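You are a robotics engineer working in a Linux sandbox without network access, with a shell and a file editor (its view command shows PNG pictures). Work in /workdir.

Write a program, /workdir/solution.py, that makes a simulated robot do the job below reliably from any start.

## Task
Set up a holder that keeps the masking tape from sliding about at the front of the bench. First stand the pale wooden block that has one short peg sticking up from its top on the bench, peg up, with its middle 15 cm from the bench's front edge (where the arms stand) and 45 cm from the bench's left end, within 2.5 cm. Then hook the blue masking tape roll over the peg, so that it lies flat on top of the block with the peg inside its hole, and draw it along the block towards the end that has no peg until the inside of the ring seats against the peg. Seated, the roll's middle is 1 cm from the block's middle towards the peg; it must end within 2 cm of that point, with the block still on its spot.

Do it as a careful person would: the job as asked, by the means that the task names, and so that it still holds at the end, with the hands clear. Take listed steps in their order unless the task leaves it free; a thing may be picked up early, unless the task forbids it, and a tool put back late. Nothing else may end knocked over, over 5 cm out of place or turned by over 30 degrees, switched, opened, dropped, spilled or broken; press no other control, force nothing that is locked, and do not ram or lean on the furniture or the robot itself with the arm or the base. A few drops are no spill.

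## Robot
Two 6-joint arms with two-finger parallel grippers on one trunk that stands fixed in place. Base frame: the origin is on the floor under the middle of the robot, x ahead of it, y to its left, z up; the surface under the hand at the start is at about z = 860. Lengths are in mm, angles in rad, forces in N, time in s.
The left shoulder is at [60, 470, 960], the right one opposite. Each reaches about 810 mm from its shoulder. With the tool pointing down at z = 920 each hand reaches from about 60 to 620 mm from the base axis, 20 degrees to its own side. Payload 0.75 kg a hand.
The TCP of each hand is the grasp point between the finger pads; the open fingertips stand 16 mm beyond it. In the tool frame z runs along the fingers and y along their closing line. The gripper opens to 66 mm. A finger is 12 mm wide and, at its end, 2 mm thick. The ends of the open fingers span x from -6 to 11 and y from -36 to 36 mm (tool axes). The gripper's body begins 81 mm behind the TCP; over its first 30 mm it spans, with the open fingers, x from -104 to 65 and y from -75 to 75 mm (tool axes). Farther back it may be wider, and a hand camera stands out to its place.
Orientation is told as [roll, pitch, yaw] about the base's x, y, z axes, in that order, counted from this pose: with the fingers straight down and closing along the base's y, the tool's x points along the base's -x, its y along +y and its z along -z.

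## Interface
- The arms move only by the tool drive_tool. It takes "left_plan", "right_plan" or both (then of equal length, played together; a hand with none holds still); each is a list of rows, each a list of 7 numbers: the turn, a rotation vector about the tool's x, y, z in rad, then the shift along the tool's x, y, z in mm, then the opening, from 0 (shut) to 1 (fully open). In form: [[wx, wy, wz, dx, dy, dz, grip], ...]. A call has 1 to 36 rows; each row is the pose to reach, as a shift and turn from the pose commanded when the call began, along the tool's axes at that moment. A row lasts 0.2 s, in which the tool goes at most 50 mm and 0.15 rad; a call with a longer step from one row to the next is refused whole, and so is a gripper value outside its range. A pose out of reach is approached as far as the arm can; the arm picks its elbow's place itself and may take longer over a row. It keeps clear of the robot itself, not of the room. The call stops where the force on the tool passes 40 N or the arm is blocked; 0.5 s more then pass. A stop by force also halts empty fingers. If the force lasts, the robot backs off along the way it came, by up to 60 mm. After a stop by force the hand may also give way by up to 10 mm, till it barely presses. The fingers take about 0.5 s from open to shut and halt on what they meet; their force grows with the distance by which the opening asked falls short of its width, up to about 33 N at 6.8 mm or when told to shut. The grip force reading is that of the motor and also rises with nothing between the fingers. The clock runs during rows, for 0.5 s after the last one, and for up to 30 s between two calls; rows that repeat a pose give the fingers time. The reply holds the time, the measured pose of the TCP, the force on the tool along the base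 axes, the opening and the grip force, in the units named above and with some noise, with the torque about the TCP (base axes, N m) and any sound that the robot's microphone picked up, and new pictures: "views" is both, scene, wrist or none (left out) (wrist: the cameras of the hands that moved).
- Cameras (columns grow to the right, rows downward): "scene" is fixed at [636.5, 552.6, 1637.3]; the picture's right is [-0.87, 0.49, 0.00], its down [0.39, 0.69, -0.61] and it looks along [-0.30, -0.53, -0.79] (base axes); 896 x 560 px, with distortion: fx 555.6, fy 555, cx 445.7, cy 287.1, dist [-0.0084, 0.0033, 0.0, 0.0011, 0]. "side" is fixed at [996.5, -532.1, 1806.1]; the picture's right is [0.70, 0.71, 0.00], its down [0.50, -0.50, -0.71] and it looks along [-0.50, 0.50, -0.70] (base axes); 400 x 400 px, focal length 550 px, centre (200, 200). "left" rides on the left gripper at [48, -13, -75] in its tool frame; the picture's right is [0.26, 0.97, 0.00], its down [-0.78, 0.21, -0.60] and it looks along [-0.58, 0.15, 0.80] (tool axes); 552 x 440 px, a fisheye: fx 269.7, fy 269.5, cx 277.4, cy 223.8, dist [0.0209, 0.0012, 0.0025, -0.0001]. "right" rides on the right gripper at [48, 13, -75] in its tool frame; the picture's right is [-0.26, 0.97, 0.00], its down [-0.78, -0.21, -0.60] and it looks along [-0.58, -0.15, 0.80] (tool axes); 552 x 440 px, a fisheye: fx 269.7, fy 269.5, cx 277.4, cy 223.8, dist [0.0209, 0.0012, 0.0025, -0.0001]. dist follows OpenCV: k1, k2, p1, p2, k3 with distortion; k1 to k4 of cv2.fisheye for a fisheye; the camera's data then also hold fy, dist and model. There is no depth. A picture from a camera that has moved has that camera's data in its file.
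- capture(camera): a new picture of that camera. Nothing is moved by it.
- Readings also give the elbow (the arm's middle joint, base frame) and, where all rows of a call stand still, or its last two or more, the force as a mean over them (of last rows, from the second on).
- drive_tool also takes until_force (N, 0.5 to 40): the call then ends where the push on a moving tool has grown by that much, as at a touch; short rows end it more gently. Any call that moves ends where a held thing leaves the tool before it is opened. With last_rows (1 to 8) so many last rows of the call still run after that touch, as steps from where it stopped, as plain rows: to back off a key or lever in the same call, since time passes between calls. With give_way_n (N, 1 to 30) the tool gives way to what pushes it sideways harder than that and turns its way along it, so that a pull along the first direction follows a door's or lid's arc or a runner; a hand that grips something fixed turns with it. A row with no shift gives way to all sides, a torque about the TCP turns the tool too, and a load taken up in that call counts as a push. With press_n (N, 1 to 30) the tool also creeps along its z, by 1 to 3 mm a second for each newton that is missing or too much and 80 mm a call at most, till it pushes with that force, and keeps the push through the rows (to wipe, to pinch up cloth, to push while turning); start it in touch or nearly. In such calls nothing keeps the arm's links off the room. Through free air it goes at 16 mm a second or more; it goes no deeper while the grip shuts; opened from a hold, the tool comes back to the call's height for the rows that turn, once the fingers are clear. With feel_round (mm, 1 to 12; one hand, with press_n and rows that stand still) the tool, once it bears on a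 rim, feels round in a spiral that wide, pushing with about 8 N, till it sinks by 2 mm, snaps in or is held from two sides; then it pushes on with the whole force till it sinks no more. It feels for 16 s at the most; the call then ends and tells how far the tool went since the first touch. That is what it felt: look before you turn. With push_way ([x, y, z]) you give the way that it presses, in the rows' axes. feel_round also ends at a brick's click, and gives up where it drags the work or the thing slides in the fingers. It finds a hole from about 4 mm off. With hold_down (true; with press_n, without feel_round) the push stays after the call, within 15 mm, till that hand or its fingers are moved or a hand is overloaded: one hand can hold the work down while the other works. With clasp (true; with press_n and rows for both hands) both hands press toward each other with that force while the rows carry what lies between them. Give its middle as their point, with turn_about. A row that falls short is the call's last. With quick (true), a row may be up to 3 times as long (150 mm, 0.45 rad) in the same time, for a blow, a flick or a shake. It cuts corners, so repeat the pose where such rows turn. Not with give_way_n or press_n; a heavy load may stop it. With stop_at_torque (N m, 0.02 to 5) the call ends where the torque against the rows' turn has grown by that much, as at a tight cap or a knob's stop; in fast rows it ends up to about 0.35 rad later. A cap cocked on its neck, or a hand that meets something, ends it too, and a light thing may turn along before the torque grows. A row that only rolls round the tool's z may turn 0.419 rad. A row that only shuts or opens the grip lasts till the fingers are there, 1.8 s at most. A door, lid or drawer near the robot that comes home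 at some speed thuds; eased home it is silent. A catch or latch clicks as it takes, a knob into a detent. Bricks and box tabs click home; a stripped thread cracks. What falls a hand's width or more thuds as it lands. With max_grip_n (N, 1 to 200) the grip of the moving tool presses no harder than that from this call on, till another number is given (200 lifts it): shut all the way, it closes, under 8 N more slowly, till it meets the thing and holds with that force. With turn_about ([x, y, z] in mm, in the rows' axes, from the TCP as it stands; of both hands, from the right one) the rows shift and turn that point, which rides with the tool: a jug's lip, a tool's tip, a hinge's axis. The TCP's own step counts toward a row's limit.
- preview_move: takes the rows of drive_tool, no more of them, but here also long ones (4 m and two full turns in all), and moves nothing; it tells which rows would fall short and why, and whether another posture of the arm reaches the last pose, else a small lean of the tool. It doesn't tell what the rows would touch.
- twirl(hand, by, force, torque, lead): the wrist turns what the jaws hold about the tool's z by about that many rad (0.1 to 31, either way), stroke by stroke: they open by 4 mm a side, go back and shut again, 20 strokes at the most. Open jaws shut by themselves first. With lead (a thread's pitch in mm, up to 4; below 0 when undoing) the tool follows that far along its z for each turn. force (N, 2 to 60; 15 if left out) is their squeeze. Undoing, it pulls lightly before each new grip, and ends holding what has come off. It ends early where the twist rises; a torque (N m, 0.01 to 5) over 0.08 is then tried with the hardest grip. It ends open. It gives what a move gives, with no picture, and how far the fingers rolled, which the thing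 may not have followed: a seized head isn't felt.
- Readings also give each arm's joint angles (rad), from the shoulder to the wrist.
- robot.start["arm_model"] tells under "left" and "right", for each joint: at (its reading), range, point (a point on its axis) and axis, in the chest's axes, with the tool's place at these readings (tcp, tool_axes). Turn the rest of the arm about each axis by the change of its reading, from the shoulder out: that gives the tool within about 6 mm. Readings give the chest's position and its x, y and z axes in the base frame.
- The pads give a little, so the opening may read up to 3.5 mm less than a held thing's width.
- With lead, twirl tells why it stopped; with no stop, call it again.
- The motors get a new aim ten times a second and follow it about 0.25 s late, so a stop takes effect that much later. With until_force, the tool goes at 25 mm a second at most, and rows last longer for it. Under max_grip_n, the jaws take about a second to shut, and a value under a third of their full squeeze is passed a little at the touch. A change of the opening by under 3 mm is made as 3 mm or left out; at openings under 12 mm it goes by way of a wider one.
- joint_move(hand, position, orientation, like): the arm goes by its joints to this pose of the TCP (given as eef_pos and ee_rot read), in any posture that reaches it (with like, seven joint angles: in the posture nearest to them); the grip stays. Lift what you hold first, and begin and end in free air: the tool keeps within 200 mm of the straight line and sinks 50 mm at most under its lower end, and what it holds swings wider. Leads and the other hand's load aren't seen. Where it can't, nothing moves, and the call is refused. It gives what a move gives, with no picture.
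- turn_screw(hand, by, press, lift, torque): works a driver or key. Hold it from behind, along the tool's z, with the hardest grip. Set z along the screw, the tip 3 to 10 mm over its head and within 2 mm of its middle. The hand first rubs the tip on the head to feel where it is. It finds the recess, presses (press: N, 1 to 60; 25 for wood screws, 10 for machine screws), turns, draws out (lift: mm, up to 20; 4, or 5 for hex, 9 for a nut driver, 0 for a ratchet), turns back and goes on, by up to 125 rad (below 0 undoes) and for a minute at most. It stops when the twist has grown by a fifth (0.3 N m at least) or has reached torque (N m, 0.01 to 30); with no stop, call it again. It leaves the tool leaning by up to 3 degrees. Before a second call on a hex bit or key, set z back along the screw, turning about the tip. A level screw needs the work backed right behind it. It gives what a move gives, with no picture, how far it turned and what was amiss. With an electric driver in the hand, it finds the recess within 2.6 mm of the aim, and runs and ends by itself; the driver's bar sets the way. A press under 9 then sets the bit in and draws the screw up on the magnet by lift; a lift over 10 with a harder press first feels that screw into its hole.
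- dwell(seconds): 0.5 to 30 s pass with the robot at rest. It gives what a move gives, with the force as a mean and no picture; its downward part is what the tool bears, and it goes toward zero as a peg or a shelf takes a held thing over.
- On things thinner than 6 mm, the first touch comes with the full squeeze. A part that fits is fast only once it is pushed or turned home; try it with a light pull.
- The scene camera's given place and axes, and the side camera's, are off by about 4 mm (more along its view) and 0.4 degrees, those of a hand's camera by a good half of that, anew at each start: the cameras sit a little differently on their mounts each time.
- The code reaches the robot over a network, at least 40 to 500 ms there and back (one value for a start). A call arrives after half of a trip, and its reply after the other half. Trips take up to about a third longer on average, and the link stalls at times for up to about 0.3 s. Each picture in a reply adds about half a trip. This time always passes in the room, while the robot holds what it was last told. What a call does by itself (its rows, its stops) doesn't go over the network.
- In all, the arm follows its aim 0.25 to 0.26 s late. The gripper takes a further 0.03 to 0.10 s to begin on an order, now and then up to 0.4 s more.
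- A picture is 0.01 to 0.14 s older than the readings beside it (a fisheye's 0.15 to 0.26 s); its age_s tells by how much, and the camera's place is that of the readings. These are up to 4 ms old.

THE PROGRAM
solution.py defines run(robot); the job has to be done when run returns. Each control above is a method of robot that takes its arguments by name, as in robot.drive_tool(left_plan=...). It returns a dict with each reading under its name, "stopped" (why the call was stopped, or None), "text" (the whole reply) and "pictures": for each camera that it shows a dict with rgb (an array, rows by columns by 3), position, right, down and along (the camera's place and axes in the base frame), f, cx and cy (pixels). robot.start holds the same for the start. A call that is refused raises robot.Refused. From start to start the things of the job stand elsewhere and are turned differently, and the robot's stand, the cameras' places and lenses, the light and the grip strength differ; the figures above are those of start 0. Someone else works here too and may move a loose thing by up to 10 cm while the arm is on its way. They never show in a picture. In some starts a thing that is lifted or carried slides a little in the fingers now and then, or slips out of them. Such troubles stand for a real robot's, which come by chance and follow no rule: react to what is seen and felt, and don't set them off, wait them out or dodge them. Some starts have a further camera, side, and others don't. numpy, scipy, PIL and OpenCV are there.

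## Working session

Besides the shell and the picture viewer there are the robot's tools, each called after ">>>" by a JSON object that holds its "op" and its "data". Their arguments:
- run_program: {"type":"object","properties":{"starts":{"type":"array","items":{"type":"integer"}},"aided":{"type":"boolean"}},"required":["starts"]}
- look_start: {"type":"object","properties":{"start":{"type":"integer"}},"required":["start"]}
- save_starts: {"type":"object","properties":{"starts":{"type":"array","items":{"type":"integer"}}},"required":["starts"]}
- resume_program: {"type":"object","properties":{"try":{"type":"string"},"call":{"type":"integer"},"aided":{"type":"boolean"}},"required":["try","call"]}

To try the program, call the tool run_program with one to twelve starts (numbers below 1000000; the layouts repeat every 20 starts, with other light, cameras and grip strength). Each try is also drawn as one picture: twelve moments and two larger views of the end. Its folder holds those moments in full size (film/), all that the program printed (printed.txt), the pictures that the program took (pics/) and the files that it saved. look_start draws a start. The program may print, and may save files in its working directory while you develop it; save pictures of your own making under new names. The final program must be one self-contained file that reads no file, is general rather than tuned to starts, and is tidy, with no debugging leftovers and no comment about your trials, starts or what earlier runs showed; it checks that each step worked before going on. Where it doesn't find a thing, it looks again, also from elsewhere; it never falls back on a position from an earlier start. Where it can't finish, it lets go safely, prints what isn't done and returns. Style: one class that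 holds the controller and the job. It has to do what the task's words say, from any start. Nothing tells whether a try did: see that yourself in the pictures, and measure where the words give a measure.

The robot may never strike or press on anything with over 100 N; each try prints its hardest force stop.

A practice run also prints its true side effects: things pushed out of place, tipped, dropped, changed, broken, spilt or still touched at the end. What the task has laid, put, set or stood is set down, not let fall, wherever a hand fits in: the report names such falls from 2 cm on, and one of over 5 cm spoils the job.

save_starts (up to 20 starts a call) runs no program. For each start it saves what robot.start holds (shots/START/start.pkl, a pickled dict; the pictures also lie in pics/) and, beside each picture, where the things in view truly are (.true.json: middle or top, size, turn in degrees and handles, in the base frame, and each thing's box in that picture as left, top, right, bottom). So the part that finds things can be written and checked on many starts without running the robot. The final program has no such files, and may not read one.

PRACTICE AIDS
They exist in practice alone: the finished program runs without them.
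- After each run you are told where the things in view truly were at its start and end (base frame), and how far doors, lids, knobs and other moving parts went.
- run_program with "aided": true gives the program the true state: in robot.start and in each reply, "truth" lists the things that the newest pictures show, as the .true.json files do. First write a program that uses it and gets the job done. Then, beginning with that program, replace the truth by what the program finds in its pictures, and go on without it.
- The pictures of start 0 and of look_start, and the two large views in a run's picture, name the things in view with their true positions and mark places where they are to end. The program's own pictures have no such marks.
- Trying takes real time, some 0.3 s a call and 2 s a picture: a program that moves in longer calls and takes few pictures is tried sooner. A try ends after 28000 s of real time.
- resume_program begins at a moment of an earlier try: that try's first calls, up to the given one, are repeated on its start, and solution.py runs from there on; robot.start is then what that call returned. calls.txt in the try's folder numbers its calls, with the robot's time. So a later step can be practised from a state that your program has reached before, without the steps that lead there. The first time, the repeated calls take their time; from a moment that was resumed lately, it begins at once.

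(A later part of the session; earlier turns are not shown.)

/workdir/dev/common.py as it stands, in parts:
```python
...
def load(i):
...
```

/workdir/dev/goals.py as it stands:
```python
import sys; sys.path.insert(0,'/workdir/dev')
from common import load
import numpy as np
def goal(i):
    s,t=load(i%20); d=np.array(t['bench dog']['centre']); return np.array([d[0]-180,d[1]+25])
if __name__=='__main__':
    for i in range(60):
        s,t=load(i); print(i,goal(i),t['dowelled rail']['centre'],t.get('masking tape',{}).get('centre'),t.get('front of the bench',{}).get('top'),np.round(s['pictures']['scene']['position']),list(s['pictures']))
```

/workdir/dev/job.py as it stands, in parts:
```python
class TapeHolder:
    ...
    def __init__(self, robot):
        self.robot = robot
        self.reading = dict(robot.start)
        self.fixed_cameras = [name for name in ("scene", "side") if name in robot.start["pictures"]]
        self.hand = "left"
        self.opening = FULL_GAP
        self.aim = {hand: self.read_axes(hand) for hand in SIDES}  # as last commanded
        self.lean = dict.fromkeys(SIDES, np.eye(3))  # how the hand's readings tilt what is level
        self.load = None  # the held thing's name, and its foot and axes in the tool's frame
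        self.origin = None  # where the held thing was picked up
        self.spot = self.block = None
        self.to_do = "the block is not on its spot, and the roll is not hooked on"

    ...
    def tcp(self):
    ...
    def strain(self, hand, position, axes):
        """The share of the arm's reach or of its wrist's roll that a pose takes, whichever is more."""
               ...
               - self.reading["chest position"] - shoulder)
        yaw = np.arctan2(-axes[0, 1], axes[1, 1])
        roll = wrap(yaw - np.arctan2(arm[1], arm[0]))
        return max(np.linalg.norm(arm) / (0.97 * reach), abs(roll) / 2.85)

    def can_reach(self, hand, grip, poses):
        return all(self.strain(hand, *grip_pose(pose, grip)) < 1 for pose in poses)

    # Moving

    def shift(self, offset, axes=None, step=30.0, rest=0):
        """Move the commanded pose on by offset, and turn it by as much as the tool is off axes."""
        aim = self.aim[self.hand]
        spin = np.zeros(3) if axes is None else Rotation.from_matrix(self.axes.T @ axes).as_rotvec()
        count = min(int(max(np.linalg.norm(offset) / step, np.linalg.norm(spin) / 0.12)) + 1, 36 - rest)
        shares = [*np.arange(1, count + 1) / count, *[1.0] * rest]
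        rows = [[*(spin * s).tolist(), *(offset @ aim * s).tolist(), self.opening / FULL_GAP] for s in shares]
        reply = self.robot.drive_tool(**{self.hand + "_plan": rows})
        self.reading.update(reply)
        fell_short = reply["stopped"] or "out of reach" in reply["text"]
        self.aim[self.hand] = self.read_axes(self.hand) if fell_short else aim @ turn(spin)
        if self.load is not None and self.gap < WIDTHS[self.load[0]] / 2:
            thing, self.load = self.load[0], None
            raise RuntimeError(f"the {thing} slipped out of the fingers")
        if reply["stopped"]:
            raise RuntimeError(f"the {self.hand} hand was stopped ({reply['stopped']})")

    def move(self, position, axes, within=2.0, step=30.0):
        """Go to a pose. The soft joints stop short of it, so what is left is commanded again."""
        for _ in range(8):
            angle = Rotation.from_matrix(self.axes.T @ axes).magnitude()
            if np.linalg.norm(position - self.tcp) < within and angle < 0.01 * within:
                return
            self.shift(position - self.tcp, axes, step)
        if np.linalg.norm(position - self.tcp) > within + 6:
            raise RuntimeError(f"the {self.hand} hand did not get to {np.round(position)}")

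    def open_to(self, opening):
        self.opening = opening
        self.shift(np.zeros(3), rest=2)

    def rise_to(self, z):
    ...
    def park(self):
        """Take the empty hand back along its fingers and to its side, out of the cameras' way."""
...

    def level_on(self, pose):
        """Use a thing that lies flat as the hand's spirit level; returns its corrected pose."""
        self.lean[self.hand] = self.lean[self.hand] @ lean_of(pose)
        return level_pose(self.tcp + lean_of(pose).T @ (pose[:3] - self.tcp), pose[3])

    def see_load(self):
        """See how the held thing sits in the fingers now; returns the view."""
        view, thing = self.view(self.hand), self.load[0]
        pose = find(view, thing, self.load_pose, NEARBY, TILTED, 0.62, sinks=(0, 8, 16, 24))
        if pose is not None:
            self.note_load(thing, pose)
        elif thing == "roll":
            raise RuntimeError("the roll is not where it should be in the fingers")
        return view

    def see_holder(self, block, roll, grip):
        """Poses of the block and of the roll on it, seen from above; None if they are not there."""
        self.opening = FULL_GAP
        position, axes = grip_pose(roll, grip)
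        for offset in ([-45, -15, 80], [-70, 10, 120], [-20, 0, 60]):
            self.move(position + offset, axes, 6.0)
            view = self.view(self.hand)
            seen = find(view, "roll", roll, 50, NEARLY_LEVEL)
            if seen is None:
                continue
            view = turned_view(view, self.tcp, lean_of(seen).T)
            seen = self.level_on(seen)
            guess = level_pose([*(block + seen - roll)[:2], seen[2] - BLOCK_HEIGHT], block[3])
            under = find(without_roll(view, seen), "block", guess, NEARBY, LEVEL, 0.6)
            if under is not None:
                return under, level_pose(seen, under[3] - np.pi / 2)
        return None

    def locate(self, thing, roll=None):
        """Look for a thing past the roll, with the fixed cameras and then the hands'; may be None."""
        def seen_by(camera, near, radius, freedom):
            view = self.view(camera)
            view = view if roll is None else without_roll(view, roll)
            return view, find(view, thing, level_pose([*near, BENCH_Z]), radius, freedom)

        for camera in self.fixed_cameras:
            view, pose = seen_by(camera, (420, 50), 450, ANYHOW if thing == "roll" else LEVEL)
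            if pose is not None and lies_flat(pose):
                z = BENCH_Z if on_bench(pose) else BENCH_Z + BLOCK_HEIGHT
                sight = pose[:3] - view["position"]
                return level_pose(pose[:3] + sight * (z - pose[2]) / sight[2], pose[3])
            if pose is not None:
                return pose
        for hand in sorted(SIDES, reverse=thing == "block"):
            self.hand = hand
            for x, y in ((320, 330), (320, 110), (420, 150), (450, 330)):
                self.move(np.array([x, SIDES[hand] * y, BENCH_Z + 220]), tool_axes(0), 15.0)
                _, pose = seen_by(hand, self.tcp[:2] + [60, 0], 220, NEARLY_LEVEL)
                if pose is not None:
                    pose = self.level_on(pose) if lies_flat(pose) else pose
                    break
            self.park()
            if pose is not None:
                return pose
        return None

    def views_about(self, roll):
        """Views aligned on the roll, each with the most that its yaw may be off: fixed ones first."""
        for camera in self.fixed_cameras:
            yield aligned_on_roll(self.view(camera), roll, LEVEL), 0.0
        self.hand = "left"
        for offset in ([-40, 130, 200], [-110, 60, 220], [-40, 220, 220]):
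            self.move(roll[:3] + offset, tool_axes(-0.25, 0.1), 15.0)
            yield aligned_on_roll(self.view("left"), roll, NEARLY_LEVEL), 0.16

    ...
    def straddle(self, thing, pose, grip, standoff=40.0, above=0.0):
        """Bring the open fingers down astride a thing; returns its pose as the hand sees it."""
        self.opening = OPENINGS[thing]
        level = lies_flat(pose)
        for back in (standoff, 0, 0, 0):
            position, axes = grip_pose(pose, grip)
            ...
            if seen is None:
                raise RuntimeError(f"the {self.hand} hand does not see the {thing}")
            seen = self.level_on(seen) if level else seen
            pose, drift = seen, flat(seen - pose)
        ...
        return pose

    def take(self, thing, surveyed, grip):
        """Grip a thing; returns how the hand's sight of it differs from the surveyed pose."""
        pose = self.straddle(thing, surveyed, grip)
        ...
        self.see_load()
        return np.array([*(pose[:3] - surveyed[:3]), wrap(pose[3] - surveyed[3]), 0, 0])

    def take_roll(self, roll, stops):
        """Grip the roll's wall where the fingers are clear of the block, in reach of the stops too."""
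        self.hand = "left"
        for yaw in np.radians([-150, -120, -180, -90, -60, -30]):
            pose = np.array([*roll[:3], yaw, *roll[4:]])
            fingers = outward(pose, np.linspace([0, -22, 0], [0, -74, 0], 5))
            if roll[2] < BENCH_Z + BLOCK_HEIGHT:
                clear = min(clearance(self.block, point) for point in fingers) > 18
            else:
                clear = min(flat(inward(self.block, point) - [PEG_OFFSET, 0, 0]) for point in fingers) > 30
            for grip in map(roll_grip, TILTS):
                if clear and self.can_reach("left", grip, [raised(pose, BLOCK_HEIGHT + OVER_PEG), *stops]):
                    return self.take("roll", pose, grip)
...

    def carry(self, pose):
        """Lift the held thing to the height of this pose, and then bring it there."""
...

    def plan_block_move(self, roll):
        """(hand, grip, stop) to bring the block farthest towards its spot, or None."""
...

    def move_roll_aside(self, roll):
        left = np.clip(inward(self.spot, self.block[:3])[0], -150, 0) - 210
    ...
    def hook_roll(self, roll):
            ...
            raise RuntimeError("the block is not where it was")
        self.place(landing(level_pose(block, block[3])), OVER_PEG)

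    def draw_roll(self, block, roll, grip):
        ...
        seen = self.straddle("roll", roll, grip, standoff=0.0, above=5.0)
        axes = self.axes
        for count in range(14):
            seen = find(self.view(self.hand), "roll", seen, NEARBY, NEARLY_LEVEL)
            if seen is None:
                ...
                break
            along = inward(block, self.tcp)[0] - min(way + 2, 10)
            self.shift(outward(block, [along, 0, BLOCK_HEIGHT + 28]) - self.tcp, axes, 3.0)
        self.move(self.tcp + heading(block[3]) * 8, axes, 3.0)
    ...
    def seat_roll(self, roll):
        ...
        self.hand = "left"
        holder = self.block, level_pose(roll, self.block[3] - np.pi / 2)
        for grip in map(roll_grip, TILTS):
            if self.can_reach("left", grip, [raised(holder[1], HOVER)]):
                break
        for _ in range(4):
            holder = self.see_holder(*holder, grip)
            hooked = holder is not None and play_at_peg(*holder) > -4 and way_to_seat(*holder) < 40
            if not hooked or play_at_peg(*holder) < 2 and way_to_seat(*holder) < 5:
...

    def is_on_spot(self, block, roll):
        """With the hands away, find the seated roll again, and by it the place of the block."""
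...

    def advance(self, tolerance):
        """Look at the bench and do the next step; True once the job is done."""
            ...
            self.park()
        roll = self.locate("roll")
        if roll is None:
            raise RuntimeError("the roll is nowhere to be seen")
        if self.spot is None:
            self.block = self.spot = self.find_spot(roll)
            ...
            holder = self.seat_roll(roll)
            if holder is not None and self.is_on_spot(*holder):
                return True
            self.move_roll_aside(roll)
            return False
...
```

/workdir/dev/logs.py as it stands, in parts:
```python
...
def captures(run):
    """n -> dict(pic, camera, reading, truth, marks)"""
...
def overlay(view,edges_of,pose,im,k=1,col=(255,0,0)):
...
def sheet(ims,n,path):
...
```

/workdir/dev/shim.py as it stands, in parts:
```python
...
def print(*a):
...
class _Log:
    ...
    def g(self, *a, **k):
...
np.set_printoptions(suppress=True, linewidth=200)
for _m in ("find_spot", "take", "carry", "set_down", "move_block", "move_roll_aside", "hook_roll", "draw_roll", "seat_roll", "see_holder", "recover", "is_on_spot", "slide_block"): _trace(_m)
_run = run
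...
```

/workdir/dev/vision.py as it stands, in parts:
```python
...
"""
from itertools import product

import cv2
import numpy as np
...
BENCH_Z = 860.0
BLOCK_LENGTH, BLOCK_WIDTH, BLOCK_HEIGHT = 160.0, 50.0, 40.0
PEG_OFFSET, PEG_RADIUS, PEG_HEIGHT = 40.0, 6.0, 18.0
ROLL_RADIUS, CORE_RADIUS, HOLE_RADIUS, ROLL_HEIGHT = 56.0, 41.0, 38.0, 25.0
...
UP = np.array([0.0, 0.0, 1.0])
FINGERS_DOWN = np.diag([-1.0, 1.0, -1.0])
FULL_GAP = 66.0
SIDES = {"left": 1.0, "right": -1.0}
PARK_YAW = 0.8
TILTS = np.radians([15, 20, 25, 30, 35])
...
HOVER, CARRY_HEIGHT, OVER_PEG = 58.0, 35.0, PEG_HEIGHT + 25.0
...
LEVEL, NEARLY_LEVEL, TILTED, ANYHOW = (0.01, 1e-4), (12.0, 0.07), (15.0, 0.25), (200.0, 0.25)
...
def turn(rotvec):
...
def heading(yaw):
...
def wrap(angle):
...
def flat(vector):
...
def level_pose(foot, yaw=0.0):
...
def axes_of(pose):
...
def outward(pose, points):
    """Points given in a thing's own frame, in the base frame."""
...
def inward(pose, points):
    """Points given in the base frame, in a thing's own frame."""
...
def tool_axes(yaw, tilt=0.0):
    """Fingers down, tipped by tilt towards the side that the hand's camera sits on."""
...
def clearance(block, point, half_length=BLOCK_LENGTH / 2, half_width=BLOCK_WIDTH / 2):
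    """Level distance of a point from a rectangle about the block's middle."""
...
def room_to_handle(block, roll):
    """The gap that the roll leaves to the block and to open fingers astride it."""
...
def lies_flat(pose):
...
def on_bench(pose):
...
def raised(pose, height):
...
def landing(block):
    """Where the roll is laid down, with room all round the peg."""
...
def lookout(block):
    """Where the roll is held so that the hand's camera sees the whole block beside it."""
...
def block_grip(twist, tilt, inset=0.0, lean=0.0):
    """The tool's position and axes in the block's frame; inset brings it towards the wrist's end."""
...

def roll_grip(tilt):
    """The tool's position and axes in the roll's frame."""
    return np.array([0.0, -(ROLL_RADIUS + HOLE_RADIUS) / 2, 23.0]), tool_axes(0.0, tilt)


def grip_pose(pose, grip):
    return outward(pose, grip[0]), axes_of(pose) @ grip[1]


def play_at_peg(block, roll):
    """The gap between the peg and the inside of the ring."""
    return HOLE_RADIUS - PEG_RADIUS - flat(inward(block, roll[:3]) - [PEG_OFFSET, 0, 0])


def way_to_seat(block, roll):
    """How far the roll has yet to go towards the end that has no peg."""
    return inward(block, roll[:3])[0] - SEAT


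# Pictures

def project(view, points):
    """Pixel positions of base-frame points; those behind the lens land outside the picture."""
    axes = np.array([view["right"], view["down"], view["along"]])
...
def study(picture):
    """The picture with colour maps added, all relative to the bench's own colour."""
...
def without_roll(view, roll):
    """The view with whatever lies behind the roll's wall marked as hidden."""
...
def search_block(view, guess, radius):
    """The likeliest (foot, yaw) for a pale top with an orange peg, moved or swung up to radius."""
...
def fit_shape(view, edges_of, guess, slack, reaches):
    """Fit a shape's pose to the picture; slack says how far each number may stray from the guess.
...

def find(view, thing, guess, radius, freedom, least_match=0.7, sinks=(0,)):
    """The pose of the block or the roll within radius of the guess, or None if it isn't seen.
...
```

```bash
cd /workdir/dev; cp job.py old/job_011.py; cp vision.py old/vision_011.py; python3 - <<'E'
v=open('vision.py').read(); j=open('job.py').read()
def sub(s,a,b):
    assert s.count(a)==1,(a,s.count(a))
    return s.replace(a,b)
def between(s,a,b,new):
    i=s.index(a); k=s.index(b,i); return s[:i]+new+s[k:]
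j=between(j,'    def can_reach(','    # Moving','''    def easiest(self, choices, poses, ease=0.93, limit=0.99):
        """The first (hand, grip) that is at ease in all poses, else the least strained; may be None."""
        strains = [max(self.strain(hand, *grip_pose(pose, grip)) for pose in poses) for hand, grip in choices]
        usable = [pair for pair in zip(strains, choices) if pair[0] < limit]
        return min(usable, key=lambda pair: max(pair[0], ease))[1] if usable else None

''')
j=sub(j,'''        if reply["stopped"]:
            raise RuntimeError(f"the {self.hand} hand was stopped ({reply['stopped']})")
''','')
j=between(j,'    def move(self','    def open_to','''    def move(self, position, axes, within=2.0, step=30.0):
        """Go to a pose. The soft joints stop short of it, so what is left is commanded again."""
        for _ in range(8):
            distance = np.linalg.norm(position - self.tcp)
            if distance < within and Rotation.from_matrix(self.axes.T @ axes).magnitude() < 0.01 * within:
                return
            self.shift(position - self.tcp, axes, step)
            # At a long reach the joints' friction alone can stop a call; then the hand still gains way.
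            if self.reading["stopped"] and np.linalg.norm(position - self.tcp) > distance - 2:
                break
        if np.linalg.norm(position - self.tcp) > within + 6:
            raise RuntimeError(f"the {self.hand} hand did not get to {np.round(position)}")

''')
j=between(j,'    def level_on(','    def see_load','''    def true_up(self, pose, yaw):
        """Correct the hand's readings by a thing that lies flat at this yaw; returns its pose then."""
        error = axes_of(pose) @ turn(-UP * yaw)
        self.skew[self.hand] = self.skew[self.hand] @ error
        return level_pose(self.tcp + error.T @ (pose[:3] - self.tcp), yaw)

''')
j=j.replace('self.lean','self.skew').replace("# how the hand's readings tilt what is level","# how the hand's readings are turned")
j=sub(j,'seen = self.level_on(seen)\n','seen = self.true_up(seen, seen[3])\n')
j=sub(j,'self.level_on(pose) if','self.true_up(pose, pose[3]) if')
j=sub(j,'self.level_on(seen) if level','self.true_up(seen, pose[3]) if level')
j=sub(j,'''        return np.array([*(pose[:3] - surveyed[:3]), wrap(pose[3] - surveyed[3]), 0, 0])''','''        return level_pose(pose - surveyed)''')
j=sub(j,'''"""Grip a thing; returns how the hand's sight of it differs from the surveyed pose."""''','''"""Grip a thing; returns how far from the surveyed pose the hand's readings put it."""''')
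j=between(j,'    def take_roll(','    def carry(','''    def take_roll(self, roll, stops):
        """Grip the roll's wall with the hand clear of the block, and in reach of the stops too."""
        for yaw in np.radians([-150, -120, -180, -90, -60, -30]):
            pose = np.array([*roll[:3], yaw, *roll[4:]])
            choices = [("left", grip) for grip in ROLL_GRIPS if grip_is_clear(self.block, pose, grip)]
            choice = self.easiest(choices, [raised(pose, BLOCK_HEIGHT + OVER_PEG), *stops])
            if choice is not None:
                self.hand, grip = choice
                return self.take("roll", pose, grip)
        raise RuntimeError("the roll is out of reach")

''')
j=between(j,'    def plan_block_move(','    def move_roll_aside(','''    def plan_block_move(self, roll, abreast):
        """(hand, grip, stop) with the stop as far as can be from abreast to the spot; may be None."""
        choices = [(hand, block_grip(twist, tilt)) for tilt in TILTS
                   for hand, twist in (("right", 0.0), ("left", np.pi), ("right", np.pi), ("left", 0.0))]
        way = self.spot - abreast
        way[3] = np.clip(wrap(way[3]), -0.8, 0.8)
        for share in np.linspace(1, 0.2, 33):
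            path = np.linspace(self.block, abreast + share * way, 6)
            room = [room_to_handle(pose, roll) for pose in path]
            # The longer the way, the less exactly the block comes down.
            if min(room) > 2 and room[-1] > 5 + 0.06 * flat(path[-1] - path[0]):
                choice = self.easiest(choices, [raised(path[0], HOVER), *raised(path, CARRY_HEIGHT)])
                if choice is not None:
                    return *choice, path[-1]
        return None

    def move_block(self, roll):
        """Bring the block to its spot, or nearer to it, or else clear the way for that."""
        abreast = level_pose(outward(self.spot, inward(self.spot, self.block[:3]) * [1, 0, 0]), self.block[3])
        plan = self.plan_block_move(roll, abreast) if room_to_handle(self.spot, roll) > 0 else None
        ways = np.vstack([np.linspace(self.block, stop, 6) for stop in (abreast, self.spot)])
        if plan is not None:
            self.hand, grip, stop = plan
            self.place(stop + self.take("block", self.block, grip), CARRY_HEIGHT)
        elif min(room_to_handle(pose, roll) for pose in ways) < 15:
            self.move_roll_aside(roll)
        else:
            self.slide_block(abreast)

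    def slide_block(self, stop):
        """Grip the nearer end of a block that lies too far off to be lifted, and slide it to stop."""
        choices = [(hand, block_grip(twist, TILTS[-1], 60.0, lean))
                   for lean in (0.0, -0.12, 0.12, -0.24, 0.24) for hand in SIDES for twist in (0.0, np.pi)]
        self.hand, grip = self.easiest(choices, [raised(self.block, HOVER)], 0.97, np.inf)
        seen = self.straddle("block", self.block, grip)
        self.open_to(0.0)
        upright = block_grip(np.arctan2(grip[0][1], grip[0][0]), TILTS[-1], 60.0)
        self.move(*grip_pose(stop + seen - self.block, upright), 8.0, 10.0)
        self.let_go()

''')
j=sub(j,'''        self.place(landing(level_pose(block, block[3])), OVER_PEG)''','''        self.place(landing(self.true_up(block, self.block[3])), OVER_PEG)''')
j=sub(j,'''        self.hand = "left"
        holder = self.block, level_pose(roll, self.block[3] - np.pi / 2)
        for grip in map(roll_grip, TILTS):
            if self.can_reach("left", grip, [raised(holder[1], HOVER)]):
                break
''','''        holder = self.block, level_pose(roll, self.block[3] - np.pi / 2)
        choices = [("left", grip) for grip in ROLL_GRIPS]
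        self.hand, grip = self.easiest(choices, [raised(holder[1], HOVER)], limit=np.inf)
''')
j=sub(j,'hooked = holder is not None and play_at_peg(*holder) > -4 and way_to_seat(*holder) < 40','hooked = holder is not None and is_hooked(*holder)')
v=sub(v,'from itertools import product\n\n','')
v=between(v,'def roll_grip(','def grip_pose(','''def grip_pose(pose, grip):
    return outward(pose, grip[0]), axes_of(pose) @ grip[1]


def grip_is_clear(block, roll, grip):
    """Whether the fingers astride the roll's wall, and the gripper's body, stay off the block."""
    position, axes = grip_pose(roll, grip)
    fingers = position + np.outer(np.linspace(-26, 26, 5), axes[:, 1])
    if roll[2] > BENCH_Z + BLOCK_HEIGHT - 1:
        return min(flat(inward(block, point) - [PEG_OFFSET, 0, 0]) for point in fingers) > 30
    body = position + axes @ BODY_CORNER
    return (min(clearance(block, point) for point in fingers) > 18
            and (body[2] > BENCH_Z + BLOCK_HEIGHT + PEG_HEIGHT + 8 or clearance(block, body) > 40))


def ZZZ(''')
v=between(v,'def ZZZ(','def play_at_peg(','')
v=sub(v,'''def grip_pose(pose, grip):''','''def roll_grip(tilt):
    """The tool's position and axes in the roll's frame."""
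    return np.array([0.0, -(ROLL_RADIUS + HOLE_RADIUS) / 2, 23.0]), tool_axes(0.0, tilt)


def grip_pose(pose, grip):''')
j=j.replace('for grip in ROLL_GRIPS','for grip in map(roll_grip, TILTS)')
v=sub(v,'FULL_GAP = 66.0\n','FULL_GAP = 66.0\nBODY_CORNER = np.array([-104.0, 0.0, -81.0])\n')
v=sub(v,'''

# Pictures
''','''

def is_hooked(block, roll):
    """Whether the roll lies round the peg, and near enough to the block's axis to be drawn home."""
    along, across, _ = inward(block, roll[:3])
    return play_at_peg(block, roll) > -4 and along < PEG_OFFSET + 8 and abs(across) < 15


# Pictures
''')
open('vision.py','w').write(v); open('job.py','w').write(j)
E
grep -n "can_reach\|level_on\|product" vision.py job.py; cat vision.py job.py > /tmp/prog.py; cat > t12.py <<'E'
import sys,time; sys.path.insert(0,'/tmp')
from prog import *
from common import load
from goals import goal
np.set_printoptions(suppress=True,linewidth=200,precision=0)
class R: pass
r=R(); r.start=load(8)[0]
class T2(TapeHolder):
    def take(s,thing,pose,grip): s.log.append(f'{thing[0]}:{s.hand[0]}{np.degrees(np.arccos(-grip[1][2,2])):.0f}'+(f'@{np.degrees(pose[3]):.0f}' if thing=='roll' else '')); s.th=thing; return np.zeros(6)
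    def place(s,pose,h):
        if s.th=='block': s.block=pose
        else: s.roll=pose
    def straddle(s,thing,pose,grip): s.log.append(f'SLIDE{s.hand[0]}{s.strain(s.hand,*grip_pose(raised(pose,HOVER),grip)):.2f}'); return pose
    def slide_block(s,stop): super().slide_block(stop); s.block=stop
    def open_to(s,o): pass
    def move(s,*a): pass
    def let_go(s): pass
T=T2(r)
def sim(g,b,ro,yaw=-np.pi/2):
    T.spot=level_pose([*g,860],-np.pi/2); T.block=level_pose([*b,860],yaw); T.roll=level_pose([*ro,860]); T.log=[]
    try:
        for k in range(7):
            if flat(T.block-T.spot)<10 and abs(wrap(T.block[3]-T.spot[3]))<.2: break
            T.move_block(T.roll)
        else: return 'LOOP '+' '.join(T.log)
        T.take_roll(T.roll,[lookout(T.block),raised(landing(T.block),OVER_PEG)])
    except RuntimeError as e: T.log.append('FAIL '+str(e))
    return ' '.join(T.log)
rng=np.random.default_rng(int(sys.argv[1]))
for i in range(20):
    s,t=load(i); g=goal(i); b=np.array(t['dowelled rail']['centre'][:2]); ro=np.array(t['masking tape']['centre'][:2])
    t0=time.time(); print(i,sim(g,b,ro),f'({time.time()-t0:.1f}s)')
    for k in range(int(sys.argv[2])):
        e=rng.uniform(-12,12,2); d=heading(rng.uniform(0,7))[:2]*rng.uniform(40,100); which=k%3
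        bb,rr=(b+d,ro) if which==0 else (b,ro+d) if which==1 else (g+d,ro)
        if bb[0]<g[0]-125 or rr[0]<g[0]-100 or clearance(level_pose([*bb,860],-np.pi/2),np.array([*rr,860]))<60: continue
        out=sim(g+e,bb+e,rr+e)
        if 'LOOP' in out or 'FAIL' in out or len(out.split())>4: print('     ',g+e,bb+e,rr+e,out)
E
OMP_NUM_THREADS=1 python3 t12.py 0 24
```

```text
0 b:r35 b:l35 r:l35@-150 (0.1s)
1 b:r35 r:l20@-150 (0.0s)
2 b:r30 r:l35@-150 (0.0s)
3 b:r35 r:l20@-150 (0.0s)
4 b:r35 r:l20@-150 (0.0s)
5 b:r35 r:l35@-150 (0.0s)
6 SLIDEr0.94 b:l35 r:l35@-150 (0.2s)
7 b:l35 r:l35@-150 (0.0s)
8 b:r35 r:l35@-150 (0.0s)
9 b:l35 r:l20@-150 (0.0s)
10 b:r35 r:l20@-150 (0.0s)
11 b:r30 r:l15@-150 (0.0s)
12 b:r35 b:l35 r:l35@-150 (0.0s)
13 b:l30 r:l35@-150 (0.0s)
14 b:r35 r:l20@-150 (0.0s)
15 b:r35 r:l20@-150 (0.0s)
16 b:r35 b:l35 r:l35@-150 (0.0s)
17 b:r35 b:l35 r:l35@-150 (0.0s)
18 b:l35 r:l20@-150 (0.0s)
19 b:r30 r:l35@-150 (0.0s)
```

```bash
cd /workdir/dev; cat vision.py job.py shim.py | sed 's/for lean in (0.0, -0.12, 0.12, -0.24, 0.24)/for lean in (-0.24, 0.24)/; s/ease=0.93, limit=0.99/ease=0.93, limit=0.985/' > ../solution.py; grep -c "lean in (-0.24" ../solution.py
```

```text
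1
```

>>> {"op": "run_program", "data": {"starts": [26,46], "aided": true}}

```text
start 26: the program ran to its end; ended at 808 s after 600 calls; force stops 0; side effects: none; picture: runs/012_start26/film.png
truly, at the start (base frame, mm): dowelled rail middle [516.0, -23.0, 880.0], turned -90.0 degrees; front of the bench top [450.0, -450.0, 860.0], turned -90.0 degrees; masking tape middle [560.0, 279.0, 872.0], turned 95.0 degrees; oil dish middle [660.0, -603.0, 875.0], turned -82.0 degrees; dowel peg middle [516.0, -63.0, 900.0], slid to 0.0 (shut 0.0, open 18.0); sanding block middle [675.0, -498.0, 875.0], turned -19.0 degrees; pegged walnut rail middle [702.0, -828.0, 871.0], turned 7.0 degrees; pegged pine rail middle [742.0, -733.0, 871.0], turned -6.0 degrees; wax tin lid middle [670.0, -940.0, 883.0], turned -80.0 degrees; bench dog middle [650.0, 75.0, 886.0], turned -90.0 degrees; wax tin middle [670.0, -940.0, 872.0], turned -80.0 degrees
truly, at the end (base frame, mm): dowelled rail middle [477.0, 104.0, 880.0], turned -88.0 degrees; front of the bench top [450.0, -450.0, 860.0], turned -90.0 degrees; masking tape middle [484.0, 96.0, 912.0], turned 16.0 degrees; dowel peg middle [479.0, 64.0, 900.0], slid to 0.0 (shut 0.0, open 18.0)
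truly, parts that move: dowel peg slides from 0 (shut) to 18 (open) mm: 0 at the start, 0 to 0 on the way, 0 at the end; top drawer unit drawer slides from 0 (shut) to 445 (open) mm: 0 at the start, 0 to 0 on the way, 0 at the end; second drawer unit drawer slides from 0 (shut) to 445 (open) mm: 0 at the start, 0 to 0 on the way, 0 at the end
> slide_block #6 right [482.31 -30.37 860.    -1.58   0.     0.  ]
< holder play 20.6 way 20.8
< holder play -0.4 way 0.6
> move_roll_aside #204 left [485.75  55.56 900.    -0.     0.     0.  ]
< holder play 23.3 way 23.4
< holder play -0.1 way 0.5
> move_roll_aside #334 left [489.67  59.37 900.    -0.     0.     0.  ]
# 337 Looking again, as the roll has been moved.
# 368 Looking again, as the block is nowhere to be seen.
> move_roll_aside #385 right [474.38 143.84 860.    -0.01   0.     0.  ]
# 388 Looking again, as the left hand does not see the roll.
# 419 Looking again, as the block is nowhere to be seen.
# 449 Looking again, as the block is nowhere to be seen.
# 479 Looking again, as the block is nowhere to be seen.
# 509 Looking again, as the block is nowhere to be seen.
# 539 Looking again, as the block is nowhere to be seen.
# 569 Looking again, as the block is nowhere to be seen.
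# 599 Looking again, as the block is nowhere to be seen.
# 600 Not done: the block is not on its spot, and the roll is not hooked on.
calls 600 time 808.0

start 46: the program ran to its end; ended at 345 s after 236 calls; force stops 0; side effects: none; picture: runs/012_start46/film.png
truly, at the start (base frame, mm): dowelled rail middle [516.0, -23.0, 880.0], turned -90.0 degrees; front of the bench top [450.0, -450.0, 860.0], turned -90.0 degrees; masking tape middle [560.0, 279.0, 872.0], turned 95.0 degrees; oil dish middle [660.0, -603.0, 875.0], turned -82.0 degrees; dowel peg middle [516.0, -63.0, 900.0], slid to 0.0 (shut 0.0, open 18.0); sanding block middle [675.0, -498.0, 875.0], turned -19.0 degrees; pegged walnut rail middle [702.0, -828.0, 871.0], turned 7.0 degrees; pegged pine rail middle [742.0, -733.0, 871.0], turned -6.0 degrees; wax tin lid middle [670.0, -940.0, 883.0], turned -80.0 degrees; bench dog middle [650.0, 75.0, 886.0], turned -90.0 degrees; wax tin middle [670.0, -940.0, 872.0], turned -80.0 degrees
truly, at the end (base frame, mm): dowelled rail middle [468.0, 104.0, 880.0], turned -90.0 degrees; front of the bench top [450.0, -450.0, 860.0], turned -90.0 degrees; masking tape middle [473.0, 96.0, 912.0], turned 48.0 degrees; dowel peg middle [468.0, 64.0, 900.0], slid to 0.0 (shut 0.0, open 18.0)
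truly, parts that move: dowel peg slides from 0 (shut) to 18 (open) mm: 0 at the start, 0 to 0 on the way, 0 at the end; top drawer unit drawer slides from 0 (shut) to 445 (open) mm: 0 at the start, 0 to 0 on the way, 0 at the end; second drawer unit drawer slides from 0 (shut) to 445 (open) mm: 0 at the start, 0 to 0 on the way, 0 at the end
> slide_block #6 right [459.25 -17.03 860.    -1.56   0.     0.  ]
# 12 Looking again, as the left hand does not see the block.
> slide_block #18 right [459.61 -84.98 860.    -1.55   0.     0.  ]
  # 99 STOPPED stopped in row 1 (left hand): the held thing left the tool; the commanded pose is now the measured one
# 99 Looking again, as the block slipped out of the fingers.
< holder play 23.0 way 23.2
< holder play -0.4 way -0.1
# 236 Done: the block is on its spot and the roll is seated against the peg.
calls 236 time 344.3
```

```bash
cd /workdir/dev; cut -c1-140 ../runs/012_start26/notes.txt > /tmp/n.txt; sed -n 1,22p /tmp/n.txt; echo ...; grep -n "hook_roll\|seat_roll\|is_on_spot\|move_roll_aside\|move_block" /tmp/n.txt | cut -c1-150
```

```text
  # 3 scene rail [516, -23, 880] y-90.0 t0 tape [560, 279, 872] y95.0 t0
      roll vis 1.00 match 1.00 [566.3 283.6 848.7] [ 5.9 -0.3 -0.3]
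> find_spot #3 right [570.38 265.38 860.     0.1    0.     0.  ]
  # 4 scene rail [516, -23, 880] y-90.0 t0 tape [560, 279, 872] y95.0 t0
      roll vis 1.00 match 1.00 [570.5 264.9 860. ] [-3.1 -0.  -0. ]
      edge vis 1.00 match 1.00 [333.   50.7 860. ] [179.5   0.   -0. ]
  # 5 side rail [516, -23, 880] y-90.0 t0 tape [560, 279, 872] y95.0 t0
      roll vis 1.00 match 1.00 [556.7 276.6 860. ] [1.4 0.  0. ]
      edge vis 1.00 match 1.00 [493.3 534.9 860. ] [89.5 -0.  -0. ]
< find_spot #5 [483.31  84.95 860.    -1.58   0.     0.  ] tcp [ 269.9 -402.2 1075. ] gap 66.0
  # 6 scene rail [516, -23, 880] y-90.0 t0 tape [560, 279, 872] y95.0 t0
      block vis 1.00 match 0.92 [525.2 -30.7 860. ] [-90.4  -0.   -0. ]
> move_block #6 right [570.38 265.38 860.     0.1    0.     0.  ]
> slide_block #6 right [482.31 -30.37 860.    -1.58   0.     0.  ]
  # 9 left rail [516, -23, 880] y-90.0 t0 tape [560, 279, 872] y95.0 t0
      block vis 1.00 match 0.93 [514.5 -19.2 858.8] [-88.   -1.2   3. ]
  # 12 left rail [516, -23, 880] y-90.0 t0 tape [560, 279, 872] y95.0 t0
      block vis 1.00 match 0.99 [518.4 -16.7 857.6] [-90.4   0.6   1.7]
  # 24 scene rail [480, -24, 880] y-90.0 t0 tape [560, 279, 872] y95.0 t0
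      roll vis 1.00 match 1.00 [566.2 284.5 848.1] [ 5.7 -0.3 -0.2]
  # 25 scene rail [480, -24, 880] y-90.0 t0 tape [560, 279, 872] y95.0 t0
      block vis 1.00 match 0.93 [489.8 -31.6 860. ] [-90.  -0.  -0.]
...
13:> move_block #6 right [570.38 265.38 860.     0.1    0.     0.  ]
23:> move_block #25 right [570.43 265.37 860.     0.1    0.     0.  ]
61:> move_block #71 right [570.43 265.37 860.     0.1    0.     0.  ]
87:> hook_roll #114 right [570.43 265.4  860.     0.1    0.     0.  ]
113:> seat_roll #157 right [485.75  55.56 900.    -0.     0.     0.  ]
141:> is_on_spot #203 left [478.04 108.23 853.61  -1.58   0.    -0.  ] [485.72  99.56 893.61  -3.15   0.     0.  ]
144:> move_roll_aside #204 left [485.75  55.56 900.    -0.     0.     0.  ]
166:> hook_roll #247 right [464.86 311.37 860.     0.13   0.     0.  ]
192:> seat_roll #291 right [489.67  59.37 900.    -0.     0.     0.  ]
220:> is_on_spot #333 left [481.32 115.97 854.05  -1.54   0.    -0.  ] [487.65 107.68 894.05  -3.11   0.     0.  ]
223:> move_roll_aside #334 left [489.67  59.37 900.    -0.     0.     0.  ]
267:> move_block #385 right [474.38 143.84 860.    -0.01   0.     0.  ]
268:> move_roll_aside #385 right [474.38 143.84 860.    -0.01   0.     0.  ]
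```

```bash
cd /workdir/dev; sed -n '111,120p;137,148p;221,290p' /tmp/n.txt | grep -v "^<" | cut -c1-120 | awk 'NR<62'; python3 - <<'E'
from logs import *
C=captures('012_start26'); ims=[]
for n in (157,204,342):
    n=min(C,key=lambda k:abs(k-n)); c=C[n]; print(n,c['camera'])
    u=V.project(c['pic'],np.array([480,100,900.])).astype(int); im=cv2.resize(c['pic']['rgb'],None,fx=5,fy=5,interpolation=cv2.INTER_CUBIC)
    for name,(pose,vis,match),guess,slack,cam in c['marks']:
        overlay(dict(c['pic'],**cam),V.block_edges if name=='block' else V.roll_edges,pose,im,5,col=(255,0,0) if name=='block' else (0,255,0))
    im=np.pad(im,((300,300),(300,300),(0,0))); ims.append(im[u[1]*5+50:u[1]*5+550,u[0]*5:u[0]*5+600])
sheet(ims,3,'/tmp/a.png')
E
```

```text
  # 157 scene rail [473, 94, 880] y-90.0 t0 tape [475, 65, 912] y50.0 t0
      roll vis 1.00 match 1.00 [476.4  81.3 881.6] [-0.2  0.2 -0.1]
> seat_roll #157 right [485.75  55.56 900.    -0.     0.     0.  ]
> see_holder #157 left [484.11  82.16 860.    -1.58   0.     0.  ] [485.75  55.56 900.    -3.15   0.     0.  ]
  # 161 left rail [473, 94, 880] y-90.0 t0 tape [475, 65, 912] y50.0 t0
      roll vis 0.98 match 1.00 [479.3  76.  893.8] [-180.7   -0.3    0.5]
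      block vis 0.58 match 0.94 [478.5 105.5 854.1] [-91.3   0.    0. ]
> draw_roll #161 left [478.47 105.46 854.09  -1.59   0.     0.  ] [480.22  76.56 894.09  -3.16   0.     0.  ]
  # 167 left rail [473, 94, 880] y-90.0 t0 tape [475, 65, 912] y50.0 t0
  # 202 left rail [474, 96, 880] y-90.0 t0 tape [482, 88, 912] y51.0 t0
      roll vis 0.92 match 1.00 [486.3 100.4 893.6] [-181.3    0.5   -0.3]
      block vis 0.48 match 0.94 [478.  108.2 853.6] [-90.7   0.   -0. ]
> is_on_spot #203 left [478.04 108.23 853.61  -1.58   0.    -0.  ] [485.72  99.56 893.61  -3.15   0.     0.  ]
  # 204 scene rail [474, 96, 880] y-90.0 t0 tape [482, 88, 912] y51.0 t0
      roll vis 1.00 match 1.00 [481.8 107.8 879.4] [-0.7  0.4 -0. ]
> move_roll_aside #204 left [485.75  55.56 900.    -0.     0.     0.  ]
> take #204 left roll [485.75  55.56 900.    -2.62   0.     0.  ]
  # 207 left rail [474, 96, 880] y-90.0 t0 tape [482, 88, 912] y51.0 t0
      roll vis 0.82 match 1.00 [488.4  99.7 895.8] [-150.     0.    -0.9]
  # 211 left rail [474, 96, 880] y-90.0 t0 tape [482, 88, 912] y51.0 t0
  # 334 scene rail [477, 104, 880] y-88.0 t0 tape [484, 96, 912] y16.0 t0
      roll vis 1.00 match 1.00 [484.  115.9 879.4] [-0.7  0.4 -0.1]
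> move_roll_aside #334 left [489.67  59.37 900.    -0.     0.     0.  ]
> take #334 left roll [489.67  59.37 900.    -3.14   0.     0.  ]
  # 337 left rail [477, 104, 880] y-88.0 t0 tape [484, 96, 912] y16.0 t0
      roll vis 0.78 match 1.00 [489.  107.7 893.7] [-180.1    0.     0.3]
# 337 Looking again, as the roll has been moved.
> recover #337 left
  # 340 scene rail [477, 104, 880] y-88.0 t0 tape [484, 96, 912] y16.0 t0
      roll vis 1.00 match 1.00 [483.9 116.1 879.2] [-0.7  0.4 -0.1]
  # 341 scene rail [477, 104, 880] y-88.0 t0 tape [484, 96, 912] y16.0 t0
      block vis 1.00 match 0.31 [702.8 242.  860. ] [-119.4   -0.     0. ]
  # 342 side rail [477, 104, 880] y-88.0 t0 tape [484, 96, 912] y16.0 t0
      block vis 1.00 match 0.37 [ 766.3 -213.   860. ] [19.6  0.   0. ]
  # 345 right rail [477, 104, 880] y-88.0 t0 tape [484, 96, 912] y16.0 t0
      block vis 0.98 match 0.28 [ 388.1 -305.4  860.7] [-151.8    3.2    0.2]
  # 348 right rail [477, 104, 880] y-88.0 t0 tape [484, 96, 912] y16.0 t0
      block vis 1.00 match 0.25 [346.9  56.6 859.7] [76.4  0.7 -1.7]
  # 351 right rail [477, 104, 880] y-88.0 t0 tape [484, 96, 912] y16.0 t0
      block vis 0.70 match 0.53 [482.8 -38.8 862.7] [89.8 -0.6  0. ]
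  # 354 right rail [477, 104, 880] y-88.0 t0 tape [484, 96, 912] y16.0 t0
      block vis 1.00 match 0.64 [ 688.2 -353.1  862.1] [-90.6   0.2   3.4]
  # 358 left rail [477, 104, 880] y-88.0 t0 tape [484, 96, 912] y16.0 t0
      block vis 1.00 match 0.30 [341.3 211.6 859.3] [-77.8   1.   -0.1]
  # 361 left rail [477, 104, 880] y-88.0 t0 tape [484, 96, 912] y16.0 t0
      block vis 0.76 match 0.49 [552.5 150.2 856. ] [-134.5    1.     1.9]
  # 364 left rail [477, 104, 880] y-88.0 t0 tape [484, 96, 912] y16.0 t0
      block vis 0.74 match 0.36 [553.1 144.8 862. ] [-128.9    2.6   -1. ]
  # 367 left rail [477, 104, 880] y-88.0 t0 tape [484, 96, 912] y16.0 t0
      block vis 1.00 match 0.23 [710.8 318.1 858.8] [7.9 1.4 2.6]
# 368 Looking again, as the block is nowhere to be seen.
> recover #368 left
  # 370 scene rail [477, 104, 880] y-88.0 t0 tape [484, 96, 912] y16.0 t0
      roll vis 1.00 match 1.00 [483.9 116.  879.3] [-0.7  0.4 -0. ]
  # 371 scene rail [477, 104, 880] y-88.0 t0 tape [484, 96, 912] y16.0 t0
      block vis 1.00 match 0.29 [703.6 242.4 860. ] [-119.2   -0.     0. ]
  # 372 side rail [477, 104, 880] y-88.0 t0 tape [484, 96, 912] y16.0 t0
      block vis 1.00 match 0.36 [ 763.9 -216.1  860. ] [16.4 -0.   0. ]
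  # 375 right rail [477, 104, 880] y-88.0 t0 tape [484, 96, 912] y16.0 t0
      block vis 1.00 match 0.33 [ 398.7 -316.8  854.7] [-158.7   -1.2   -1.4]
  # 378 right rail [477, 104, 880] y-88.0 t0 tape [484, 96, 912] y16.0 t0
157 scene
204 scene
342 side
```

View /tmp/a.png

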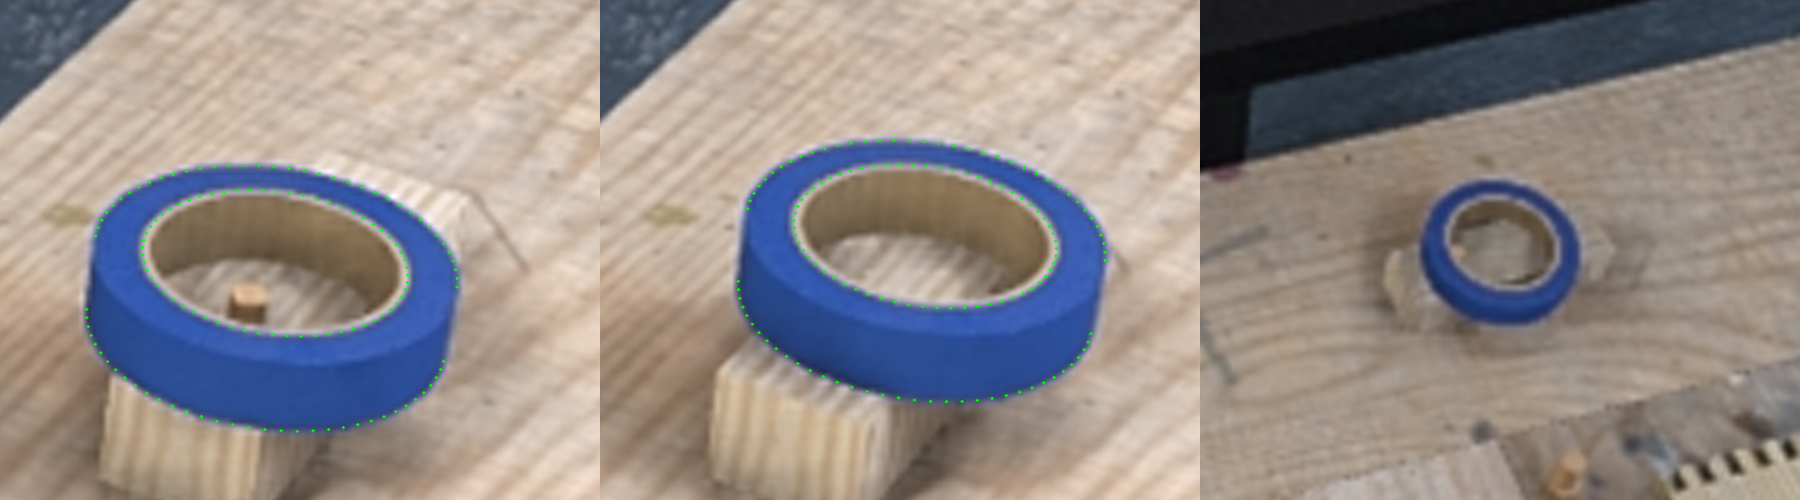

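```bash
cd /workdir/dev; cat > t17.py <<'E'
import sys; sys.path.insert(0,'/workdir/dev')
from vision import *
import vision as V
from common import load
for i in range(int(sys.argv[1]),int(sys.argv[2])):
    s,t=load(i); out=[]
    for c in ('scene','side'):
        v=study(s['pictures'][c]); r=find(v,'roll',level_pose([420,50,860]),450,ANYHOW)
        out.append('-' if r is None else f'{r[2]-860:.0f}/{np.degrees(flat(r[4:])):.0f}')
        if c=='scene':
            foot,yaw=search_block(v,level_pose([420,50,860]),450); f=fit_shape(v,block_edges,level_pose(foot,yaw),[25,25,.01,.2,1e-4,1e-4],(4,3,2,2)); out.append(f'b{f[2]:.2f}')
    print(f'{i}:',*out,end='  | ')
E
export OMP_NUM_THREADS=1; (python3 t17.py 0 30 > /tmp/o1 &  python3 t17.py 30 60 > /tmp/o2; wait); cat /tmp/o1 /tmp/o2; echo; python3 - <<'E'
from logs import *
import glob
for f in sorted(glob.glob('/workdir/runs/*/log.pkl')):
    run=f.split('/')[3]
    if int(run[:3])<8: continue
    z={}
    for n,c in captures(run).items():
        if c['camera']=='scene' and c['marks'] and c['marks'][0][0]=='roll' and c['marks'][0][3][2]>100:
            t=c['truth']['masking tape']['centre'][2]; z.setdefault(t>890,[]).append(round(c['marks'][0][1][0][2]-t+12))
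    print(run,{k:sorted(set(v)) for k,v in z.items()},end='; ')
E
```

```text
0: -9/2 b0.97 -20/0  | 1: -6/0 b0.95 -2/1  | 2: -12/0 b0.98 -6/1  | 3: -2/0 b0.99 -7/0  | 4: -8/1 b1.00 -24/1  | 5: 0/0 b0.95 -2/1  | 6: 1/1 b0.96 -20/2  | 7: 1/0 b0.95 -23/1  | 8: -1/1 b1.00 -12/1  | 9: 4/0 b0.82 -5/1  | 10: -11/0 b0.95 -7/1  | 11: -7/1 b1.00 -12/1  | 12: -4/0 b0.98 -23/1  | 13: 1/0 b0.93 -8/1  | 14: -7/0 b0.98 1/2  | 15: -4/0 b0.99 -8/2  | 16: -8/2 b0.97 -8/1  | 17: -4/0 b0.92 -8/0  | 18: -2/0 b0.95 -4/1  | 19: -1/1 b1.00 -11/1  | 20: -12/1 b1.00 -28/3  | 21: -10/2 b0.99 -13/1  | 22: 3/1 b0.99 -17/1  | 23: -11/1 b0.99 -6/1  | 24: -3/1 b1.00 -12/1  | 25: -6/1 b1.00 -14/0  | 26: -12/0 b0.92 -26/1  | 27: -9/0 b0.90 -6/1  | 28: -3/0 b0.88 -4/1  | 29: -2/0 b0.94 -4/1  | 30: -5/1 b0.95 -10/1  | 31: -1/1 b0.98 -9/1  | 32: 2/1 b0.99 -31/1  | 33: 3/1 b0.99 -5/1  | 34: -1/1 b1.00 -8/1  | 35: 6/4 b1.00 -14/1  | 36: -10/0 b0.89 -6/3  | 37: -0/0 b0.97 -25/2  | 38: -5/1 b1.00 -16/1  | 39: -6/1 b1.00 -6/2  | 40: -5/1 b0.97 -2/1  | 41: -3/0 b0.98 2/4  | 42: 3/1 b0.99 -6/1  | 43: -3/1 b0.89 -14/1  | 44: 3/1 b1.00 -14/1  | 45: -1/0 b0.96 -10/0  | 46: 4/1 b1.00 -11/0  | 47: 0/1 b0.99 -15/2  | 48: -1/1 b1.00 -22/1  | 49: -6/1 b1.00 -16/0  | 50: -8/0 b0.96 -10/4  | 51: 3/0 b1.00 -12/1  | 52: -11/0 b1.00 -13/1  | 53: 3/1 b0.99 -8/1  | 54: -9/0 b0.97 -7/1  | 55: -0/1 b0.99 -9/1  | 56: -6/0 b0.97 -6/2  | 57: -11/1 b0.98 -14/1  | 58: -3/1 b0.92 -12/1  | 59: -0/0 b0.99 -13/1  | 
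008_start16 {False: [-8, -7], True: [-10, -9]}; 008_start25 {False: [-6], True: [-8]}; 008_start39 {False: [-6, -5], True: [-5]}; 008_start47 {False: [0], True: [-2, -1]}; 008_start5 {False: [1], True: [1, 3]}; 008_start8 {False: [-1, 0]}; 010_start6 {False: [0, 1], True: [-3, -2]}; 011_start15 {False: [-4], True: [-3]}; 011_start19 {False: [-1], True: [-3]}; 011_start26 {False: [-12, -11], True: [-20, -19]}; 011_start46 {False: [4], True: [1, 2]}; 011_start8 {False: [-1], True: [-2]}; 011_start9 {False: [5], True: [6]}; 012_start26 {False: [-12, -11, -10], True: [-21, -19, -18]}; 012_start46 {False: [4], True: [2]}; 
```

```bash
cd /workdir/dev; python3 - <<'E'
v=open('vision.py').read(); j=open('job.py').read()
def sub(s,a,b):
    assert s.count(a)==1,(a,s.count(a))
    return s.replace(a,b)
def between(s,a,b,new):
    i=s.index(a); k=s.index(b,i); return s[:i]+new+s[k:]
j=between(j,'    def locate(','    def views_about','''    def settle(self, pose, eye):
        """A fixed camera tells distance roughly: move a flat roll along the sight to what bears it."""
        sight = pose[:3] - eye
        low, high = (level_pose(pose[:3] + sight * (z - pose[2]) / sight[2])
                     for z in (BENCH_Z, BENCH_Z + BLOCK_HEIGHT))
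        over_block = self.block is not None and clearance(self.block, high, 60, 20) == 0
        return high if pose[2] > BENCH_Z + (4 if over_block else 20) else low

    def locate(self, thing, roll=None):
        """Look for a thing past the roll, with the fixed cameras and then the hands'; may be None."""
        def seen_by(camera, near, radius, freedom):
            view = self.view(camera)
            view = view if roll is None else without_roll(view, roll)
            freedom = ANYHOW if thing == "roll" else freedom
            return view, find(view, thing, level_pose([*near, BENCH_Z]), radius, freedom)

        for camera in self.fixed_cameras:
            view, pose = seen_by(camera, (420, 50), 450, LEVEL)
            if pose is not None:
                return self.settle(pose, view["position"]) if thing == "roll" and lies_flat(pose) else pose
        for hand in sorted(SIDES, reverse=thing == "block"):
            self.hand = hand
            for x, y in ((320, 330), (320, 110), (420, 150), (450, 330)):
                self.move(np.array([x, SIDES[hand] * y, BENCH_Z + 220]), tool_axes(0), 15.0)
                _, pose = seen_by(hand, self.tcp[:2] + [60, 0], 220, NEARLY_LEVEL)
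                if pose is not None:
                    pose = self.true_up(pose, pose[3]) if lies_flat(pose) else pose
                    break
            self.park()
            if pose is not None:
                return pose
        return None

    def locate_roll(self):
        roll = self.locate("roll")
        if roll is None:
            raise RuntimeError("the roll is nowhere to be seen")
        return roll

''')
j=between(j,'    def is_on_spot(','    def advance','')
j=sub(j,'''        roll = self.locate("roll")
        if roll is None:
            raise RuntimeError("the roll is nowhere to be seen")
        if self.spot''','''        roll = self.locate_roll()
        if self.spot''')
j=sub(j,'''            if holder is not None and self.is_on_spot(*holder):
                return True
''','''            roll = self.locate_roll()
            if holder is not None and not on_bench(roll) and flat(roll + holder[0] - holder[1] - self.spot) < 17:
                return True
''')
j=sub(j,'''        axes = self.axes
        for count in range(14):''','''        axes = self.axes
        tip = axes @ [2.5, 0.0, 11.0] * [1, 1, 0]
        for count in range(14):''')
j=sub(j,'''            along = inward(block, self.tcp)[0] - min(way + 2, 10)
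            self.shift(outward(block, [along, 0, BLOCK_HEIGHT + 28]) - self.tcp, axes, 3.0)''','''            along = inward(block, self.tcp + tip)[0] - min(way + 2, 10)
            self.shift(outward(block, [along, 0, BLOCK_HEIGHT + 28]) - self.tcp - tip, axes, 3.0)''')
v=sub(v,'least_match=0.7,','least_match=0.75,')
open('vision.py','w').write(v); open('job.py','w').write(j)
s=open('shim.py').read().replace('"is_on_spot", ','')
open('shim.py','w').write(s)
E
cat vision.py job.py shim.py > ../solution.py
```

```text
(no output)
```

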